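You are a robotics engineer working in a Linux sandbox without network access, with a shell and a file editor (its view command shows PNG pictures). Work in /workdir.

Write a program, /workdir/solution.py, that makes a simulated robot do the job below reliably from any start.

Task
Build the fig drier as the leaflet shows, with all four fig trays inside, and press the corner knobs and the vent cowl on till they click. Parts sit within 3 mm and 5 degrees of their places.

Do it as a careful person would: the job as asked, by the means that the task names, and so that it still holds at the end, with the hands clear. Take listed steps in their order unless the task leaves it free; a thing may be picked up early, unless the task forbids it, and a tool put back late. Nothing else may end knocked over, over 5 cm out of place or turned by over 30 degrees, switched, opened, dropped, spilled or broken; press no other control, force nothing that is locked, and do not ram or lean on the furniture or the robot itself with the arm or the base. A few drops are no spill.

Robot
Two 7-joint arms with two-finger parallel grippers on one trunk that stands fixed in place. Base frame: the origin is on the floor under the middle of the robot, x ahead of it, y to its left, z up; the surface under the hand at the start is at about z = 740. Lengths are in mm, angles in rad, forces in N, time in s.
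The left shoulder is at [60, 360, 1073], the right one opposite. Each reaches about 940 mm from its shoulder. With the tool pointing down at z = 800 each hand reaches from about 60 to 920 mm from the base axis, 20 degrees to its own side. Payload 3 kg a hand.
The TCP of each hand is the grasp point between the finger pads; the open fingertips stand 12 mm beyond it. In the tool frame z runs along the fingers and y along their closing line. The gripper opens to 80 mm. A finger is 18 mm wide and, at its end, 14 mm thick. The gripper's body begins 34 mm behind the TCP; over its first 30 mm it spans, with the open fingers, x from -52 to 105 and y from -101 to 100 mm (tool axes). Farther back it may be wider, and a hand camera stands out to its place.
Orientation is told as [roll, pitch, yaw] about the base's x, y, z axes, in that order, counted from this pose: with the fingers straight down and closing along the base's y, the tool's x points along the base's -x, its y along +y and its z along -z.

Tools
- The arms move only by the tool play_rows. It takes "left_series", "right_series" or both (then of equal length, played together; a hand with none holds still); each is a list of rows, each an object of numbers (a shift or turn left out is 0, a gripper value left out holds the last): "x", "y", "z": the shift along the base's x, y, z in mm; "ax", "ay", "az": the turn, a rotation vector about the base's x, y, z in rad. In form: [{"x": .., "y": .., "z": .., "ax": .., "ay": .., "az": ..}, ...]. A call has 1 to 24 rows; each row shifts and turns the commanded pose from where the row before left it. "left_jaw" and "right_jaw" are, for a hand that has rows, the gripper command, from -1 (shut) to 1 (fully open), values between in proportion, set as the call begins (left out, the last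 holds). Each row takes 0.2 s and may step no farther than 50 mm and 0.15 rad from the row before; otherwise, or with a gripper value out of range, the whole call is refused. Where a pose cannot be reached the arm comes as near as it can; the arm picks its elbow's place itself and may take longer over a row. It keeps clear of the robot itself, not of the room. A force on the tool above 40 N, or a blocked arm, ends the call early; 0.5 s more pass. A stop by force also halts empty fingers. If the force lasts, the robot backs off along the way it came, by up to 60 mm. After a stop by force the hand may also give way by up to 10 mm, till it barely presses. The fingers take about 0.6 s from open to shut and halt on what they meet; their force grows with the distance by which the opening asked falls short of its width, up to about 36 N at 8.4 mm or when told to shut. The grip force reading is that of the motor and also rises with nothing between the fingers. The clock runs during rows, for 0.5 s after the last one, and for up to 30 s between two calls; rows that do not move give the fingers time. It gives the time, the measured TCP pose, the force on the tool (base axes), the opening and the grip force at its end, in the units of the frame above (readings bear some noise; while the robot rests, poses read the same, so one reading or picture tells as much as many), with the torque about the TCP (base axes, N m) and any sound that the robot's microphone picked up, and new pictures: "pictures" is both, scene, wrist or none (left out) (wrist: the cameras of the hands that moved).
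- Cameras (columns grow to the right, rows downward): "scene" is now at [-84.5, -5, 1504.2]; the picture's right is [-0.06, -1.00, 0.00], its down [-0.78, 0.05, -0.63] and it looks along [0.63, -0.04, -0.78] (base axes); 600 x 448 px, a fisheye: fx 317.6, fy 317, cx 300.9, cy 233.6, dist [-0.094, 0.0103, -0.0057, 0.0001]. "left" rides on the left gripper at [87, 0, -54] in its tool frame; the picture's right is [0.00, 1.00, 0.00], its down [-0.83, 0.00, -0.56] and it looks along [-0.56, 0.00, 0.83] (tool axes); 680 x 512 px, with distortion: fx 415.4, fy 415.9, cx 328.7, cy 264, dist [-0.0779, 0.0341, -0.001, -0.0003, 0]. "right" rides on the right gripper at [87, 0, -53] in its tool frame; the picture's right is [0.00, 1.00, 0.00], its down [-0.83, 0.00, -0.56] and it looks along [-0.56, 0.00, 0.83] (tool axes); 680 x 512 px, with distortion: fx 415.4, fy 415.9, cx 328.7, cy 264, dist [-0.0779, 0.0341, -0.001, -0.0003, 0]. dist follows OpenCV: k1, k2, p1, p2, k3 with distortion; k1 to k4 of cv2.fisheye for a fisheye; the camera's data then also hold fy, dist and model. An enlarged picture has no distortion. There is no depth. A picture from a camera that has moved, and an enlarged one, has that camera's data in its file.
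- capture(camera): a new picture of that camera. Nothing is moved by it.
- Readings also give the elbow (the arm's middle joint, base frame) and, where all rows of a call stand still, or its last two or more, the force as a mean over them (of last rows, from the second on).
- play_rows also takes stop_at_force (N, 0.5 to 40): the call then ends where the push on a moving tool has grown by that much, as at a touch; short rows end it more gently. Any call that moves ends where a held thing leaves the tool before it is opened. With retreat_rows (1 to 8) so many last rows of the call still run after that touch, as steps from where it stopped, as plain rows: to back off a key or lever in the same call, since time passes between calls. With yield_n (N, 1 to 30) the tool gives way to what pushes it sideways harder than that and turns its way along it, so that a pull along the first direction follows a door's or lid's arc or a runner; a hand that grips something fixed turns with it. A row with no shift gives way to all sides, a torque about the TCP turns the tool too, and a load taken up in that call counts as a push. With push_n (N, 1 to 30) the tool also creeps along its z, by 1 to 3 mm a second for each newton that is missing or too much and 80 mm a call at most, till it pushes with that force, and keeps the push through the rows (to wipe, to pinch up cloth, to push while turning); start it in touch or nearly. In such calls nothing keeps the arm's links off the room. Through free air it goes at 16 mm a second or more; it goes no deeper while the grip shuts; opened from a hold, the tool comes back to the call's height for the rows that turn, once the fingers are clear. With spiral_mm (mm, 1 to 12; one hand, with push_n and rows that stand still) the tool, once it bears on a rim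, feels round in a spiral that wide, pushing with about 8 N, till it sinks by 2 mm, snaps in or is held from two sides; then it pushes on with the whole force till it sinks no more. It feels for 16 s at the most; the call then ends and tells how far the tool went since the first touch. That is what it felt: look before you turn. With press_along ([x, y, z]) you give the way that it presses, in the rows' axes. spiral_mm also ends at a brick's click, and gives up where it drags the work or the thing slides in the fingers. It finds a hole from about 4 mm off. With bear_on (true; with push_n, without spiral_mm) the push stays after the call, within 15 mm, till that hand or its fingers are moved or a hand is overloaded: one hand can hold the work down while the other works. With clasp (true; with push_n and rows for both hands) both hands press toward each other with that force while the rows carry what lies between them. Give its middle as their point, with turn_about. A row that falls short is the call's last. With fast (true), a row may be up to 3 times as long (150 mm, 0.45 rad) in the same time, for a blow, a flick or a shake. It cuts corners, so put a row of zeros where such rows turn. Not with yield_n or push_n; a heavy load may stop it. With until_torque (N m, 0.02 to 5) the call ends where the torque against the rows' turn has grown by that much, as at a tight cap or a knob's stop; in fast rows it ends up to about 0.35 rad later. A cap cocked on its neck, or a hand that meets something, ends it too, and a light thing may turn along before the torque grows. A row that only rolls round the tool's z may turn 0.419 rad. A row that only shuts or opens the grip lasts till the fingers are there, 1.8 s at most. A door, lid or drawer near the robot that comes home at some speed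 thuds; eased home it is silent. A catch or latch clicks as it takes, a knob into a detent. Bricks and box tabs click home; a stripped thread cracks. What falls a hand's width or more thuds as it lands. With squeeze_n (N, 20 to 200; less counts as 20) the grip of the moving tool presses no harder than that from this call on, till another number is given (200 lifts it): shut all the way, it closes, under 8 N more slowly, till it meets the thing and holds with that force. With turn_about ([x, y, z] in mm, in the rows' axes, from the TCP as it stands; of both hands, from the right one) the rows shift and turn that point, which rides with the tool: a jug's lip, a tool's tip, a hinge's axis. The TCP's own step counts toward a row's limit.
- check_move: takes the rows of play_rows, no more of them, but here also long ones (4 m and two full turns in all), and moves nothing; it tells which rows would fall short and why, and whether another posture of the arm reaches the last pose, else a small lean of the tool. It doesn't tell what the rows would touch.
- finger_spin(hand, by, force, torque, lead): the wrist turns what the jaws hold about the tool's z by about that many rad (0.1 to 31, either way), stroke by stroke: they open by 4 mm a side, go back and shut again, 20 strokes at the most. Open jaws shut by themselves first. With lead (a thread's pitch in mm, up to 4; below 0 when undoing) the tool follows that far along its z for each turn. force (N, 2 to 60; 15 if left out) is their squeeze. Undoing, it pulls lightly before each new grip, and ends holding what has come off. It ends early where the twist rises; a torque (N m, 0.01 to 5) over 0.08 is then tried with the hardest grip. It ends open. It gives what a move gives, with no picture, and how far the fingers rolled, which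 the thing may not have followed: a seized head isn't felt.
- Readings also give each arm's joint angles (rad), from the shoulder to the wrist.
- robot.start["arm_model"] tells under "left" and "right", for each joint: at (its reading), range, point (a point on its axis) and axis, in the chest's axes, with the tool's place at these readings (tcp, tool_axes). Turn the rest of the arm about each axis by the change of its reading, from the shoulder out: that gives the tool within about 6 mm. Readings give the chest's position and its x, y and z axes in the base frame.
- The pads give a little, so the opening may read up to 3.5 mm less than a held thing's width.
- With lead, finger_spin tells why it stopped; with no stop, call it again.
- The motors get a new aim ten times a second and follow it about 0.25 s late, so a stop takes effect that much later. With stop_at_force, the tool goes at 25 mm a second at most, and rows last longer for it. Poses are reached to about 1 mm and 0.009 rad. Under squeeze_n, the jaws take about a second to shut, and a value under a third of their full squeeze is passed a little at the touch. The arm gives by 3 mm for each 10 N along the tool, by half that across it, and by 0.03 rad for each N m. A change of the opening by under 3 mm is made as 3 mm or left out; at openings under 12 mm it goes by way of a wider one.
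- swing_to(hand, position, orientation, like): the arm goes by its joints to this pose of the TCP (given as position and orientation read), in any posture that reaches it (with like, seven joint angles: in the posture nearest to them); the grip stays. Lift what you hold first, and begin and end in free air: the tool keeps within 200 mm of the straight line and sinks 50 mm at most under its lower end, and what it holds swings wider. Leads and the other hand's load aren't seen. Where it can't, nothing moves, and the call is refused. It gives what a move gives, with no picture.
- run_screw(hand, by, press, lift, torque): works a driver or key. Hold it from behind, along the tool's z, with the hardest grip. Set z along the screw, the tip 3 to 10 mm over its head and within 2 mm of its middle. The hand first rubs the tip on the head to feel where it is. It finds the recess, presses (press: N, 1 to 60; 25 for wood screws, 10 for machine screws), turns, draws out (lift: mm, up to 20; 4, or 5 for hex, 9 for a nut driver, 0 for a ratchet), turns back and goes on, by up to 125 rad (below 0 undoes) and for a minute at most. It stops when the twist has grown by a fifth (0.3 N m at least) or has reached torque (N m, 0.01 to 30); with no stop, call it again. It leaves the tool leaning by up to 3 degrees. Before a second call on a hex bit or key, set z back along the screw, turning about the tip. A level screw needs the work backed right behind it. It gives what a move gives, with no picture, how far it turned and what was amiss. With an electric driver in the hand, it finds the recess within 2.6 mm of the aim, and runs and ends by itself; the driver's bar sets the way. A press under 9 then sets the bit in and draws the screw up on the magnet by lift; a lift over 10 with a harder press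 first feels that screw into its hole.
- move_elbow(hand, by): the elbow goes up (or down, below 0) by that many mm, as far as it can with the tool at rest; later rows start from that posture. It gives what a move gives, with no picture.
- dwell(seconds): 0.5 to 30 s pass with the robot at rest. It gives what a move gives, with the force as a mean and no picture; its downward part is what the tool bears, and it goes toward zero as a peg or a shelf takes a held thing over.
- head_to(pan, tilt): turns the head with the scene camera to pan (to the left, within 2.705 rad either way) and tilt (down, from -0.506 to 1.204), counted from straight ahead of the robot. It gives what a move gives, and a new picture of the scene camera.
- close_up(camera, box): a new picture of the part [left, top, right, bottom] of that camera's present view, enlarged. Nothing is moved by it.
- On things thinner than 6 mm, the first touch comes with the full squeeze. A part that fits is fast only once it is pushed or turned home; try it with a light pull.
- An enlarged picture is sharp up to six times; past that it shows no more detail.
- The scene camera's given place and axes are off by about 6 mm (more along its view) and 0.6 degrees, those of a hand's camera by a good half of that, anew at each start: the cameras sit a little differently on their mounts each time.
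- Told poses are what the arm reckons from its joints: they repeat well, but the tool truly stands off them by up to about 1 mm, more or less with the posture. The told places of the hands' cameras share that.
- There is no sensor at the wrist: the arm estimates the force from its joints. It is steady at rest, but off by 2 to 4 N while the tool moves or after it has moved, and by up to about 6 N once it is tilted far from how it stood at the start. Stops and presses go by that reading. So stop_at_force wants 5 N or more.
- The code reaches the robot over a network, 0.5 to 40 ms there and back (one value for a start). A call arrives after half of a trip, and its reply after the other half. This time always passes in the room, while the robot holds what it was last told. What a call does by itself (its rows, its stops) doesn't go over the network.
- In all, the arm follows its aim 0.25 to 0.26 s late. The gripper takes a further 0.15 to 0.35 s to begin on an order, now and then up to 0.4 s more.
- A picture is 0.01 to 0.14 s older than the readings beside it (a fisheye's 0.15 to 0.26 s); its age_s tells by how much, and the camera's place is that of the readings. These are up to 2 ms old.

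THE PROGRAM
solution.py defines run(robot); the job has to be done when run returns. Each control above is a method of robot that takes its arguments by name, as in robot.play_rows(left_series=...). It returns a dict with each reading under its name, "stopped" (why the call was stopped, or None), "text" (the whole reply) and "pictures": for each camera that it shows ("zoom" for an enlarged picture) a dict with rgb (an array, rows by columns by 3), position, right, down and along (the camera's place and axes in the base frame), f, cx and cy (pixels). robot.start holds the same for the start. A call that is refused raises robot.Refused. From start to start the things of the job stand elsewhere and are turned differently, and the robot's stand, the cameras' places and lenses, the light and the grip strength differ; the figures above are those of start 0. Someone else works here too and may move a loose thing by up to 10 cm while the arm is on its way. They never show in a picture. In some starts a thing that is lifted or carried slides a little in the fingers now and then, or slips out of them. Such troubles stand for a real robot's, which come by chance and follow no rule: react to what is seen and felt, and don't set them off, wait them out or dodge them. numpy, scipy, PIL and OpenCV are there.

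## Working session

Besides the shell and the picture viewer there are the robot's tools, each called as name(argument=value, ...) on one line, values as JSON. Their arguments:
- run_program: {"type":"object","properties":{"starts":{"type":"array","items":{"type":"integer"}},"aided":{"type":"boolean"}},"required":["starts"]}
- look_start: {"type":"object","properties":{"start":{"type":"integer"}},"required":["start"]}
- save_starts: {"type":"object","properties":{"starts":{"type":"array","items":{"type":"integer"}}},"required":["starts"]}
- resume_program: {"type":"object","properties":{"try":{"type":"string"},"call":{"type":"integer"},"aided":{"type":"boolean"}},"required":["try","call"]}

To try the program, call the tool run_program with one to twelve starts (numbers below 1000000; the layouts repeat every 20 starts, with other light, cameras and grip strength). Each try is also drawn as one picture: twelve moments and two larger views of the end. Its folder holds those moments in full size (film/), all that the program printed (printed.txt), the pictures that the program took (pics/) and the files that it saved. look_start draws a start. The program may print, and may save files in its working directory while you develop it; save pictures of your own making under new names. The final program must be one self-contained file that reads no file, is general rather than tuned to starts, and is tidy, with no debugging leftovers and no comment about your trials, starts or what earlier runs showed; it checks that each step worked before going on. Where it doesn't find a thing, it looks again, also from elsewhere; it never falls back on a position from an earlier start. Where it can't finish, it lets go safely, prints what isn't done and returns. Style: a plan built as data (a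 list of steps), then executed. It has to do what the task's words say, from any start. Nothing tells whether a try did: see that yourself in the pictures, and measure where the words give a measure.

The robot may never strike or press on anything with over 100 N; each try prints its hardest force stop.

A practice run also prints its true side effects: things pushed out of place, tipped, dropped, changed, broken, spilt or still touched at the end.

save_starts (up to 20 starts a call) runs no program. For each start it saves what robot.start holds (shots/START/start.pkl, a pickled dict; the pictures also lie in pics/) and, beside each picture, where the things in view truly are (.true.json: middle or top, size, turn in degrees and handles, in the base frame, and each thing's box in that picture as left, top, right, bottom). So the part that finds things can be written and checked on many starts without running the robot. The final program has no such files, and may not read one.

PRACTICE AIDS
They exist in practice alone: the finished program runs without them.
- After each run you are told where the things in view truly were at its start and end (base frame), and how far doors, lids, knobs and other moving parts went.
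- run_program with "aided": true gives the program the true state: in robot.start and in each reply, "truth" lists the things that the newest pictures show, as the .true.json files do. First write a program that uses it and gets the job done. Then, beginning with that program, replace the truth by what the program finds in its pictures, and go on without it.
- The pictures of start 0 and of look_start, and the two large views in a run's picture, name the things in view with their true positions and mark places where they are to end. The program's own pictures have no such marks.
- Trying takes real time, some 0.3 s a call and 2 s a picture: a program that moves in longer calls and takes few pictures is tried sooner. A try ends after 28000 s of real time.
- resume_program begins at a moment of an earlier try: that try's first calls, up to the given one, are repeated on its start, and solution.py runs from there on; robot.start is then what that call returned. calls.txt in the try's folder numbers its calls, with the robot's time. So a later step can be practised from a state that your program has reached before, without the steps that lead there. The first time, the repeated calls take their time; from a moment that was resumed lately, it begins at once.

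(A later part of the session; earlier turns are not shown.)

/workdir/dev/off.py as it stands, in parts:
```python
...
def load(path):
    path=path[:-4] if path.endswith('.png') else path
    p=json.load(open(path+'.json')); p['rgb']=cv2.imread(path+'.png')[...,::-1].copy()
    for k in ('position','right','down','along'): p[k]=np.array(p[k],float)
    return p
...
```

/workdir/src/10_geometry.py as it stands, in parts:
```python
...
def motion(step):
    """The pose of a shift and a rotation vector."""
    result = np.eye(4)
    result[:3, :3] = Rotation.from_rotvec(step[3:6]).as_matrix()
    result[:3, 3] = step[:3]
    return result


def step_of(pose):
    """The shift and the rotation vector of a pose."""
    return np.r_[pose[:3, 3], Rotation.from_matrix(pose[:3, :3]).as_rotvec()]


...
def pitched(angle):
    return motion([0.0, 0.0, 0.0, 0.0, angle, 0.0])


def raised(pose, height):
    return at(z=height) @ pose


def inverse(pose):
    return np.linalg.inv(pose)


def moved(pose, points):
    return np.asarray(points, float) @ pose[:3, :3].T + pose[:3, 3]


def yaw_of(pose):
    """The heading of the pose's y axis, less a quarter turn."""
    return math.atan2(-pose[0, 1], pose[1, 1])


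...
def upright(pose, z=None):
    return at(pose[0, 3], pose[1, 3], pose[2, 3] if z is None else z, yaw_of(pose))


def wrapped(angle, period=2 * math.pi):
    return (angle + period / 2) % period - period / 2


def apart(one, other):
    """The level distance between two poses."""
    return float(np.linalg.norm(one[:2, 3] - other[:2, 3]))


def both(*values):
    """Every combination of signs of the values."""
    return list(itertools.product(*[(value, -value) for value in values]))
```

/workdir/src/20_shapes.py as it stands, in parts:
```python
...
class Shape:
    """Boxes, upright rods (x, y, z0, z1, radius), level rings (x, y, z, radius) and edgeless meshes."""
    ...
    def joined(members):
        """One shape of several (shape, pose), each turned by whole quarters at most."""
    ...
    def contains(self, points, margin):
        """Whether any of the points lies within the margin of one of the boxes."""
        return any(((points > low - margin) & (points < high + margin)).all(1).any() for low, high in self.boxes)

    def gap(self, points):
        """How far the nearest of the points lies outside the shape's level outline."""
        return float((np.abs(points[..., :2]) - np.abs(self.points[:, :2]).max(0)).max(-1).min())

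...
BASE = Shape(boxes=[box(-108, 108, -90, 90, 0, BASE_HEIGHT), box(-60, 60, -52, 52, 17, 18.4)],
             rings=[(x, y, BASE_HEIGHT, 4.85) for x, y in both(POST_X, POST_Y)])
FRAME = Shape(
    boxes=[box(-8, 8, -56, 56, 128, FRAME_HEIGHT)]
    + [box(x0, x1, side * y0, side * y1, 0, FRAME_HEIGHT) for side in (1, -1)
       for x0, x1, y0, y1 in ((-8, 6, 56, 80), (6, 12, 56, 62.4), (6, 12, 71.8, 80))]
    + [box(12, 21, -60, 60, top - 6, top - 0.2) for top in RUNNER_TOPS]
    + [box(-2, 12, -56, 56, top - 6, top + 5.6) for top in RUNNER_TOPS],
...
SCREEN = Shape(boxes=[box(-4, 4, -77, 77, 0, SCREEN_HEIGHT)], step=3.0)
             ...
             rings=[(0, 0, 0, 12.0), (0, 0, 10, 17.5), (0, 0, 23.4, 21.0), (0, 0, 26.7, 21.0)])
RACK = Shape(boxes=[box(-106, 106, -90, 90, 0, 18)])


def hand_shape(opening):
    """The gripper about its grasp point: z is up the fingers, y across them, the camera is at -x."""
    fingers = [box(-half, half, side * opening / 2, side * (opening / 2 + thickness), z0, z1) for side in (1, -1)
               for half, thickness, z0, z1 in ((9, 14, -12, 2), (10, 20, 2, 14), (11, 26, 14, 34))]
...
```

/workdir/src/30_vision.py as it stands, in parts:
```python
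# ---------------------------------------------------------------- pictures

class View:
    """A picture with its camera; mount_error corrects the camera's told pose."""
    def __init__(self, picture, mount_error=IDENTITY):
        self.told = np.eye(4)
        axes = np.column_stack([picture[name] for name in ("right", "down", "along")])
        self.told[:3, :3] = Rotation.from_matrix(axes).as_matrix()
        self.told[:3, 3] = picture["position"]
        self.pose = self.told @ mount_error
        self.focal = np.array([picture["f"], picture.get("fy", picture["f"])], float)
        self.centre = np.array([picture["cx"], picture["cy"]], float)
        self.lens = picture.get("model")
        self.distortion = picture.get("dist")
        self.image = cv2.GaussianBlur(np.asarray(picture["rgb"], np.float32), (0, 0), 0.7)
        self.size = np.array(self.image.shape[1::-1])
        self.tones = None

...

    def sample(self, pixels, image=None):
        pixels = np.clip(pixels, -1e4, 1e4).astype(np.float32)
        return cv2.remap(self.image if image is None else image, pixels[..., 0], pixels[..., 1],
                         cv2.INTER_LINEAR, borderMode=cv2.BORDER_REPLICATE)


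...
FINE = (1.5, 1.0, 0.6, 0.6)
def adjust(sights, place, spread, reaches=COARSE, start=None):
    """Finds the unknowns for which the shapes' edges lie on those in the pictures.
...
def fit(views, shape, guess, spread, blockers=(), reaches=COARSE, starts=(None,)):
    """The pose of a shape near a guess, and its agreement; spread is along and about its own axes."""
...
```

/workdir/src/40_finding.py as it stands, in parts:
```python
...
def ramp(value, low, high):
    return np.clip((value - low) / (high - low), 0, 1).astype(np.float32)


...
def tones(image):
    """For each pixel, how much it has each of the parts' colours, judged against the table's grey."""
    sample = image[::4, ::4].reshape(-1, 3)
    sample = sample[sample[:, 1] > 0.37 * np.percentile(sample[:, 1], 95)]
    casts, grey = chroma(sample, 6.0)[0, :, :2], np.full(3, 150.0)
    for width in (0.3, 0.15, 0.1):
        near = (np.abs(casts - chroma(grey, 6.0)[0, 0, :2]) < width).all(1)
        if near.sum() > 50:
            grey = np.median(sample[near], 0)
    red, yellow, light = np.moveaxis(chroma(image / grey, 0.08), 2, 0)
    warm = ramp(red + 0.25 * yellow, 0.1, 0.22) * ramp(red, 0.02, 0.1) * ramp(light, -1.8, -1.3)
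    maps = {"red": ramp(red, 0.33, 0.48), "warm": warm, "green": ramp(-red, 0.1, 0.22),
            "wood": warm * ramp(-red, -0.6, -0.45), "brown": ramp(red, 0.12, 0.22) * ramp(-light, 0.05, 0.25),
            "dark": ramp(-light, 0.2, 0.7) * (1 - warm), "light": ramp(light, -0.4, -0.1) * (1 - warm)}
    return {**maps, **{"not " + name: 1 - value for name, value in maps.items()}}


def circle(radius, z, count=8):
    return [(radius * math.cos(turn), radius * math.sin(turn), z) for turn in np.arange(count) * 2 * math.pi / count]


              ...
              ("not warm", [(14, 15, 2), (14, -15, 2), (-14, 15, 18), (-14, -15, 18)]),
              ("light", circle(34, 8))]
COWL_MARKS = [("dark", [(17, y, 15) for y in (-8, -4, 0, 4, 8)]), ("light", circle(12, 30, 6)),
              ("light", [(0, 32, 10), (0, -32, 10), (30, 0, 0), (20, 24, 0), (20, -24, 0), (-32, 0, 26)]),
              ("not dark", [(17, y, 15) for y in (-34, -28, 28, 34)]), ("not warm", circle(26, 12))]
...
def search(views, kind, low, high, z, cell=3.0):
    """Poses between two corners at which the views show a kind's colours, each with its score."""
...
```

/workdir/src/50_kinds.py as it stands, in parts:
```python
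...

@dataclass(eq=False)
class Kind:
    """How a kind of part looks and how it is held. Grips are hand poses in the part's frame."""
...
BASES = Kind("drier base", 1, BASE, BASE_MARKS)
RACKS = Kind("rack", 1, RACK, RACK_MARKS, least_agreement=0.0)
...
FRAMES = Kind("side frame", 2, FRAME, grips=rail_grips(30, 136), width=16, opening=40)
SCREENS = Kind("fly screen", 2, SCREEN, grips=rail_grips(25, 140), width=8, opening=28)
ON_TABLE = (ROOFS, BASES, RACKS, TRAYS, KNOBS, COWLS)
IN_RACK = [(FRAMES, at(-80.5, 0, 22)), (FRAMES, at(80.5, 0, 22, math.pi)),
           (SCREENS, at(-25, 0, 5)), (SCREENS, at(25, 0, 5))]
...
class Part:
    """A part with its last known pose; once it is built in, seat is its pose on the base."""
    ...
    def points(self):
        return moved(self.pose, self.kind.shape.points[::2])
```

```bash
cd /workdir && python3 - <<'EOF'
p='/workdir/src/40_finding.py'; s=open(p).read()
s=s.replace('''"light": ramp(light, -0.4, -0.1) * (1 - warm)}
''','''"light": ramp(light, -0.4, -0.1) * (1 - warm),
            "table": ramp(light, -0.6, -0.3) * ramp(-light, -0.32, -0.18) * (1 - warm)}
''')
s=s.replace('''("light", [(0, 32, 10), (0, -32, 10)''','''("table", [(0, 32, 10), (0, -32, 10)''')
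s=s.replace('''("light", circle(34, 8))]''','''("table", circle(34, 8))]''')
open(p,'w').write(s)
p='/workdir/src/20_shapes.py'; s=open(p).read()
s=s.replace('''RACK = Shape(boxes=[box(-106, 106, -90, 90, 0, 18)])
''','''RACK = Shape(boxes=[box(-106, 106, -90, 90, 0, 18)])
FRAMES_IN_RACK = (at(-80.5, 0, 22), at(80.5, 0, 22, math.pi))
SCREENS_IN_RACK = (at(-25, 0, 5), at(25, 0, 5))
FULL_RACK = Shape.joined([(RACK, IDENTITY)] + [(FRAME, pose) for pose in FRAMES_IN_RACK]
                         + [(SCREEN, pose) for pose in SCREENS_IN_RACK])
''')
open(p,'w').write(s)
p='/workdir/src/50_kinds.py'; s=open(p).read()
a=s.index('IN_RACK = ['); b=s.index('@dataclass(eq=False)\nclass Part')
s=s[:a]+'\n\n'+s[b:]
open(p,'w').write(s)
p='/workdir/src/30_vision.py'; s=open(p).read()
s=s.replace('''    def sample(self''','''    def box_around(self, points):
        """The part of the picture that holds these points, as far as they are in it."""
        pixels = np.clip(self.pixels(points), 0, self.size - 1)
        half = np.clip((np.ptp(pixels, axis=0) / self.size).max(), 0.17, 1.0) * (self.size - 1) / 2
        middle = np.clip((pixels.min(0) + pixels.max(0)) / 2, half, self.size - 1 - half)
        return [int(value) for value in (*(middle - half + 0.5), *(middle + half + 0.5))]

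    def sample(self''')
s=s.replace('''        self.told = np.eye(4)
''','''        self.picture, self.told = picture, np.eye(4)
''')
open(p,'w').write(s)
EOF
cat > src/60_arm.py <<'EOF'
# ---------------------------------------------------------------- an arm with its hand and camera

HAND_TO_WRIST, WRIST_OFFSET, ARM_LENGTH = 210.0, 88.0, 719.0
ROLL_MIDDLE, ROLL_RANGE = 0.785, 2.8
GIVE = 0.3  # mm that the arm gives along the tool for each newton
MOST_ROWS = 24


class Setback(Exception):
    """Something did not work out; the step may be tried again."""


class Arm:
    def __init__(self, robot, name, side):
        self.robot, self.name, self.side = robot, name, side
        self.shoulder = np.array([60.0, 360.0 * side, 1073.0])
        self.rest = at(330, 620 * side, 1050)
        self.read(robot.start)
        self.lens = View(robot.start["pictures"][name])
        self.mount = inverse(self.pose) @ self.lens.told
        self.mount_error = IDENTITY
        self.load = self.grip = None

    def read(self, reply):
        self.reply = reply
        self.pose = at(*reply[self.name + "_position"])
        self.pose[:3, :3] = Rotation.from_euler("xyz", reply[self.name + "_orientation"]).as_matrix()
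        self.opening = reply[self.name + "_width"]
        self.force = np.array(reply[self.name + "_wrist_force"])

    # What the arm can reach

    def wrist(self, pose):
        flange = moved(pose, (0, 0, HAND_TO_WRIST))
        outward = flange - self.shoulder
        outward -= pose[:3, 2] * (outward @ pose[:3, 2])
        return flange - WRIST_OFFSET * outward / np.linalg.norm(outward)

    def slack(self, pose):
        """How much farther the arm could stretch."""
        return ARM_LENGTH - float(np.linalg.norm(self.wrist(pose) - self.shoulder))

    def easy_yaw(self, pose):
        """The yaw at which the last joint is in the middle of its range."""
        x, y = pose[:2, 3] - self.shoulder[:2]
        return math.atan2(y, x) - self.side * ROLL_MIDDLE

    def roll(self, pose):
        return wrapped(yaw_of(pose) - self.easy_yaw(pose))

    def reaches(self, pose, spare=6.0):
        return self.slack(pose) > spare and abs(self.roll(pose)) < ROLL_RANGE - 0.15

    def within_reach(self, pose):
        for _ in range(3):
            inward = self.shoulder[:2] - pose[:2, 3]
            pose = at(*(max(0.0, 3.0 - self.slack(pose)) * inward / np.linalg.norm(inward))) @ pose
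        return pose

    # Moving

    def way(self, start, goal, stride, turn=0.14):
        """Evenly spaced poses after start up to goal, turning the way that the last joint allows."""
        ends = []
        for pose in (start, goal):
            yaw = self.easy_yaw(pose) + self.roll(pose)
            ends.append(np.r_[step_of(pose @ at(yaw=-yaw)), yaw])
        change = ends[1] - ends[0]
        count = math.ceil(max(np.linalg.norm(change[:3]) / stride, np.linalg.norm(change[3:]) / turn, 1))
        return [self.within_reach(motion(step) @ at(yaw=step[6])) for step in np.linspace(*ends, count + 1)[1:]]

    def play(self, rows, **options):
        """Plays the rows; returns why they were stopped, if they were."""
        for first in range(0, len(rows), MOST_ROWS):
            self.read(self.robot.play_rows(**{self.name + "_series": rows[first:first + MOST_ROWS]}, **options))
            if self.reply["stopped"]:
                return self.reply["stopped"]
        return None

    def move(self, *goals, stride=40.0, **options):
        poses = [self.pose]
        for goal in goals:
            poses += self.way(poses[-1], goal, stride)
        steps = [np.r_[after[:3, 3] - before[:3, 3], step_of(after @ inverse(before))[3:]]
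                 for before, after in zip(poses, poses[1:])]
        return self.play([dict(zip(("x", "y", "z", "ax", "ay", "az"), step.tolist())) for step in steps], **options)

    def go(self, *goals, stride=40.0):
        """A move through free air."""
        stopped = self.move(*goals, stride=stride)
        if stopped:
            raise Setback(f"the {self.name} arm was {stopped}")

    def feel(self, goal, force=7.0, stride=3.0):
        """A slow move that ends at a touch; returns whether it did."""
        return bool(self.move(goal, stride=stride, stop_at_force=force))

    def settle(self, goal):
        for _ in range(4):
            error = step_of(inverse(self.pose) @ goal)
            if np.linalg.norm(error[:3]) < 0.3 and np.linalg.norm(error[3:]) < 0.003:
                return
            self.go(goal, stride=20.0)

    def set_jaws(self, opening):
        self.play([{"x": 0.0}] * 2, **{self.name + "_jaw": opening / 40.0 - 1.0})

    def let_go(self):
        part = self.load
        part.pose, self.load, self.grip = self.pose @ self.grip, None, None
        self.set_jaws(part.kind.opening)
        return part

    def clicked(self):
        return "click" in self.reply["text"].lower()

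    # Looking

    def looking_at(self, point, distance, yaw, pitch=0.0):
        """The hand's pose that has a point before its camera, well below the fingers in the picture."""
        turned = at(yaw=yaw) @ pitched(pitch)
        return at(*(point - moved(turned @ self.mount, distance * np.array([0.0, -0.17, 0.985])))) @ turned

    def look(self, points):
        """An enlarged picture of these points."""
        self.lens.pose = self.pose @ self.mount @ self.mount_error
        reply = self.robot.close_up(camera=self.name, box=self.lens.box_around(points))
        return View(reply["pictures"]["zoom"], self.mount_error)

    def blockers(self):
        """What of its own hides things from the hand's camera."""
        fingers = Shape(meshes=hand_shape(self.opening).boxes[:6])
        return [(fingers, self.pose)] + ([(self.load.kind.shape, self.pose @ self.grip)] if self.load else [])


EOF
cat > src/70_bench.py <<'EOF'
# ---------------------------------------------------------------- the table and what is on it

TABLE_Z = 740.0
AREA = np.array([[490.0, -720.0], [960.0, 720.0]])
ON_A_PLANE = np.array([6.0, 6.0, 0.7, 0.002, 0.002, 0.06])


def around(pose, radius, height=0.0):
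    return moved(upright(pose), circle(radius, 0.0, 12) + circle(radius, height, 12))


class Bench:
    """Knows where the parts are, finds them again and moves the hands among them."""

    def __init__(self, robot):
        self.robot = robot
        self.left, self.right = Arm(robot, "left", 1), Arm(robot, "right", -1)
        self.parts = []
        self.table_z = TABLE_Z
        self.head_error = IDENTITY
        self.mistaken = []

    def all_of(self, kind):
        return [part for part in self.parts if part.kind is kind]

    def loose(self, kind):
        return [part for part in self.all_of(kind) if part.seat is None]

    @property
    def base(self):
        return self.all_of(BASES)[0]

    def drier(self):
        return Shape.joined([(BASE, IDENTITY)] + [(part.kind.shape, part.seat)
                                                  for part in self.parts if part.seat is not None])

    def put_base_at(self, pose):
        """Notes the base's pose, taking as its front the opening that faces the left arm."""
        self.base.pose = pose if pose[1, 1] > pose[0, 1] else pose @ at(yaw=math.pi)
        for part in self.parts:
            if part.seat is not None:
                part.pose = self.base.pose @ part.seat

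    def standing(self, *but):
        return [part for part in self.parts if part not in (*but, self.left.load, self.right.load)]

    # Moving about

    def is_clear(self, arm, pose, opening, points, margin=4.0):
        """Whether hand and forearm keep off the points, and off the table, in this pose."""
        hand = hand_shape(round(opening))
        wrist = arm.wrist(pose)
        forearm = (arm.shoulder - wrist) / np.linalg.norm(arm.shoulder - wrist)
        offsets = points - wrist
        off_forearm = np.linalg.norm(offsets - np.clip(offsets @ forearm, 0, 380)[:, None] * forearm, axis=1)
        return (moved(pose, hand.points)[:, 2].min() > self.table_z and off_forearm.min(initial=99) > 62
                and not hand.contains(moved(inverse(pose), points), margin))

    def obstacles(self, *but):
        return np.vstack([part.points() for part in self.standing(*but)])

    def overhead(self, arm, pose):
        """The pose straight above this one from which the hand and its load pass over everything."""
        hang = 25.0
        if arm.load:
            hang = max(hang, pose[2, 3] - moved(pose @ arm.grip, arm.load.kind.shape.points)[:, 2].min())
        top = max([self.table_z + 185] + [part.points()[:, 2].max() for part in self.standing()])
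        return raised(pose, max(0.0, top + hang + 25 - pose[2, 3]))

    def travel(self, arm, goal):
        """Up, across and down to the goal, the other arm having made way."""
        self.park(self.left if arm is self.right else self.right)
        if apart(arm.pose, goal) < 30 and abs(arm.roll(goal) - arm.roll(arm.pose)) < 0.15:
            arm.go(goal)
        else:
            arm.go(self.overhead(arm, arm.pose), self.overhead(arm, goal), goal)

    def park(self, arm):
        if apart(arm.pose, arm.rest) > 20:
            arm.go(self.overhead(arm, arm.pose), arm.rest)

    # The head's camera

    def head_views(self):
        for arm in (self.left, self.right):
            self.park(arm)
        lens = View(self.robot.head_to(pan=0.0, tilt=0.8)["pictures"]["scene"], self.head_error)
        boxes = [lens.box_around(around(at(AREA[:, 0].mean(), y, self.table_z), 250, 60)) for y in (440, 0, -440)]
        return [View(self.robot.close_up(camera="scene", box=box)["pictures"]["zoom"], self.head_error)
                for box in boxes]

    def is_taken(self, kind, pose, others):
        """Whether a part of this kind could not stand there for the others."""
        core = moved(pose, circle(0.2 * kind.spacing, 0.0))
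        return any(other.kind.shape.gap(moved(inverse(other.pose), core)) < 0 for other in others)

    def candidates(self, views, kind, low, high, others, blockers=()):
        """The places at which the views show a part of this kind, the likeliest first."""
        shape, found = FULL_RACK if kind is RACKS else kind.shape, []
        for guess, alike in search(views, kind, low, high, self.table_z):
            if not self.is_taken(kind, guess, others):
                starts = [(0, shift, 0, 0, 0, 0) for shift in (-20, -10, 0, 10, 20)] if kind is RACKS else (None,)
                pose, agreement = fit(views, shape, guess, ON_A_PLANE, blockers, starts=starts)
                if agreement > kind.least_agreement:
                    found.append((upright(pose), alike * agreement))
        return [pose for pose, merit in sorted(found, key=lambda entry: -entry[1]) if merit > kind.least_merit]

    def survey(self, views=None):
        """Finds anew all that lies loose on the table."""
        views = views or self.head_views()
        built = any(part.seat is not None for part in self.parts)
        kinds = [kind for kind in ON_TABLE if not (kind is BASES and built or kind is RACKS and self.all_of(RACKS))]
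        self.parts = [part for part in self.parts if part.kind not in kinds or part.seat is not None
                      or part not in self.standing()]
        for kind in kinds:
            self.enter(kind, self.candidates(views, kind, *AREA, self.standing()))

    def enter(self, kind, poses):
        for pose in poses:
            if len(self.all_of(kind)) < kind.count and not self.is_taken(kind, pose, self.standing()):
                self.parts.append(Part(kind, pose))
                if kind is BASES:
                    self.put_base_at(pose)
                if kind is RACKS:
                    self.parts += [Part(FRAMES, pose @ place) for place in FRAMES_IN_RACK]
                    self.parts += [Part(SCREENS, pose @ place) for place in SCREENS_IN_RACK]

    # The hands' cameras

    def blockers(self, arm, part):
        return arm.blockers() + [(other.kind.shape, other.pose) for other in self.standing(part)
                                 if apart(other.pose, part.pose) < 330 and other.kind is not RACKS]

    def sight(self, arm, part, radius):
        """Looks for a loose part within a radius of its last place; returns whether it is there."""
        kind = part.kind
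        extent = np.linalg.norm(kind.shape.points[:, :2], axis=1).max()
        view = arm.look(around(part.pose, extent + radius + 20, kind.shape.points[:, 2].max()))
        blockers = self.blockers(arm, part)
        if kind.marks is None:
            starts = [(x, y, 0, 0, 0, 0) for x in (-5, 0, 5) for y in (-8, 0, 8)]
            pose, agreement = fit([view], kind.shape, part.pose, (6, 6, 1, 0.005, 0.02, 0.02), blockers, starts=starts)
            poses = [pose] if agreement > kind.least_agreement else []
        else:
            spot = part.pose[:2, 3]
            others = [other for other in self.standing(part) if apart(other.pose, part.pose) > kind.spacing / 2]
            poses = self.candidates([view], kind, spot - radius, spot + radius, others, blockers)
        if not poses:
            return False
        pose = min(poses, key=lambda pose: apart(pose, part.pose))
        period = 1e-9 if kind.round else math.pi
        turn = yaw_of(part.pose) - yaw_of(pose)
        part.pose = pose @ at(yaw=turn - wrapped(turn, period))
        if part is self.base:
            self.put_base_at(part.pose)
        return True

    def visit(self, arm, part, yaw=0.0):
        """Looks at a loose part from high up, where it is seen even if it has been moved."""
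        self.travel(arm, self.overhead(arm, at(*part.pose[:3, 3], yaw) @ at(x=-60)))
        return self.sight(arm, part, 125.0)

    def sight_drier(self, arm):
        """Measures the drier from where the hand is."""
        shape = self.drier()
        view = arm.look(moved(self.base.pose, shape.points))
        pose, agreement = fit([view], shape, self.base.pose, (3, 3, 1, 0.003, 0.003, 0.02), arm.blockers())
        if agreement < 0.2:
            raise Setback("the drier is not where it was")
        self.put_base_at(pose)
        return view

    def sight_load(self, arm):
        """Measures how the part lies in the hand."""
        kind, hand, grip = arm.load.kind, arm.pose, arm.grip
        if abs(arm.opening - kind.width) > 4:
            raise Setback(f"the {kind.name} is not in the fingers")
        view = arm.look(moved(hand @ grip, kind.shape.points))
        sights = [(view, kind.shape, arm.blockers()[:1])]
        step, agreement = adjust(sights, lambda step: [hand @ motion(step) @ grip], kind.play)
        if agreement < kind.least_agreement:
            raise Setback(f"the {kind.name} lies oddly in the fingers")
        arm.grip = motion(step) @ grip

    def calibrate_hand(self, arm, part):
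        """Finds how the hand's camera truly sits, from one part seen from several sides."""
        shape, guess, seen = part.kind.shape, part.pose, []
        for yaw, pitch in ((0, 0), (-1.2, 0), (0, 0.4), (1.57, 0), (2.3, 0.2), (3.0, 0)):
            arm.go(arm.looking_at(guess[:3, 3], 305, -arm.side * yaw, pitch))
            view = arm.look(moved(guess, 1.3 * shape.points))
            pose, _ = fit([view], shape, guess, (10, 10, 3, 0.001, 0.001, 0.03), reaches=(12, 8, 6, 4, 3, 2),
                          starts=[(x, y, 0, 0, 0, 0) for x in (-9, 0, 9) for y in (-9, 0, 9)])
            pose, agreement = fit([view], shape, pose, (5, 5, 5, 0.02, 0.02, 0.02), reaches=(2, *FINE))
            if agreement < part.kind.least_agreement:
                raise Setback(f"the {part.kind.name} was lost from sight")
            seen.append((view.told, inverse(view.pose) @ pose))

        def misfit(unknowns):
            back = inverse(guess @ at(*unknowns[6:]))
            errors = [step_of(back @ told @ motion(unknowns[:6]) @ local) for told, local in seen]
            return np.r_[(errors / np.array([0.3, 0.3, 0.4, 0.002, 0.002, 0.002])).ravel(),
                         unknowns[:3] / 3, unknowns[3:6] / 0.005]

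        result = least_squares(misfit, np.zeros(10), x_scale=[1, 1, 1, 0.01, 0.01, 0.01, 1, 1, 1, 0.01], loss="soft_l1")
        if np.abs(result.fun).max() > 8:
            raise Setback(f"the views of the {part.kind.name} do not agree")
        arm.mount_error = motion(result.x[:6])
        part.pose = guess @ at(*result.x[6:])

    def calibrate_head(self, views, known):
        """Finds how the head's camera truly sits, from parts that the hands have measured."""
        pairs = []
        for part in known:
            spot = part.pose[:2, 3]
            for pose in self.candidates(views, part.kind, spot - 40, spot + 40, [])[:1]:
                turn = yaw_of(part.pose) - yaw_of(pose)
                corners = [(x, y, 10) for x, y in both(70, 60)]
                pairs.append((moved(pose @ at(yaw=turn - wrapped(turn, math.pi)), corners), moved(part.pose, corners)))
        if not pairs:
            raise Setback("the head's camera does not show what the hands saw")
        seen, true = (np.vstack(points) for points in zip(*pairs))
        view = views[1]
        told = view.told

        def rays(camera, points):
            local = moved(inverse(camera), points)
            return local / np.linalg.norm(local, axis=1, keepdims=True)

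        def misfit(step):
            camera = told @ motion(step)
            return np.r_[1000 * (rays(camera, true) - rays(view.pose, seen)).ravel(), step[:3] / 6, step[3:] / 0.01]

        step = least_squares(misfit, np.zeros(6), x_scale=[1, 1, 1, 0.001, 0.001, 0.001]).x
        self.head_error = motion(step)
        return [View(view.picture, self.head_error) for view in views]


EOF
python3 - <<'EOF'
import json,glob
for f in sorted(glob.glob('/workdir/runs/007_start0/pics/*_zoom.json'))[:5]+['/workdir/runs/007_start0/pics/003_scene.json','/workdir/runs/007_start0/pics/008_right.json']:
    print(f[-14:],open(f).read().replace('\n','').replace('  ','')[:400])
EOF
```

```text
/004_zoom.json {"position": [-79.3, -0.2, 1511.6], "right": [-0.0014, -1.0, 0.0], "down": [-0.7179, 0.001, -0.6961], "along": [0.6961, -0.001, -0.7179], "f": 1175.9, "cx": 817.3, "cy": 372.2, "age_s": 0.236}
/005_zoom.json {"position": [-79.3, -0.2, 1511.6], "right": [-0.0014, -1.0, 0.0], "down": [-0.7179, 0.001, -0.6961], "along": [0.6961, -0.001, -0.7179], "f": 1470.6, "cx": 304.5, "cy": 385.0, "age_s": 0.232}
/006_zoom.json {"position": [-79.3, -0.2, 1511.6], "right": [-0.0014, -1.0, 0.0], "down": [-0.7179, 0.001, -0.6961], "along": [0.6961, -0.001, -0.7179], "f": 1183.3, "cx": -212.5, "cy": 377.2, "age_s": 0.252}
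/009_zoom.json {"position": [499.6, -284.1, 1024.3], "right": [-0.0, 1.0, 0.0077], "down": [0.8264, -0.0043, 0.5631], "along": [0.5631, 0.0064, -0.8263], "f": 635.8, "cx": 341.6, "cy": 373.5, "age_s": 0.049}
/010_zoom.json {"position": [499.6, -284.1, 1024.4], "right": [-0.0, 1.0, 0.0077], "down": [0.8263, -0.0043, 0.5632], "along": [0.5632, 0.0064, -0.8263], "f": 1276.5, "cx": -275.4, "cy": -278.7, "age_s": 0.023}
003_scene.json {"position": [-79.3, -0.2, 1511.6], "right": [-0.0014, -1.0, 0.0], "down": [-0.718, 0.001, -0.6961], "along": [0.6961, -0.001, -0.718], "f": 317.6, "cx": 300.9, "cy": 233.6, "fy": 317.0, "dist": [-0.094, 0.0103, -0.0057, 0.0001], "model": "fisheye", "age_s": 0.239}
008_right.json {"position": [499.6, -284.1, 1024.4], "right": [-0.0, 1.0, 0.0077], "down": [0.8264, -0.0043, 0.5631], "along": [0.5631, 0.0064, -0.8264], "f": 415.4, "cx": 328.7, "cy": 264.0, "fy": 415.9, "dist": [-0.0779, 0.0341, -0.001, -0.0003, 0], "model": "radial", "age_s": 0.033}
```

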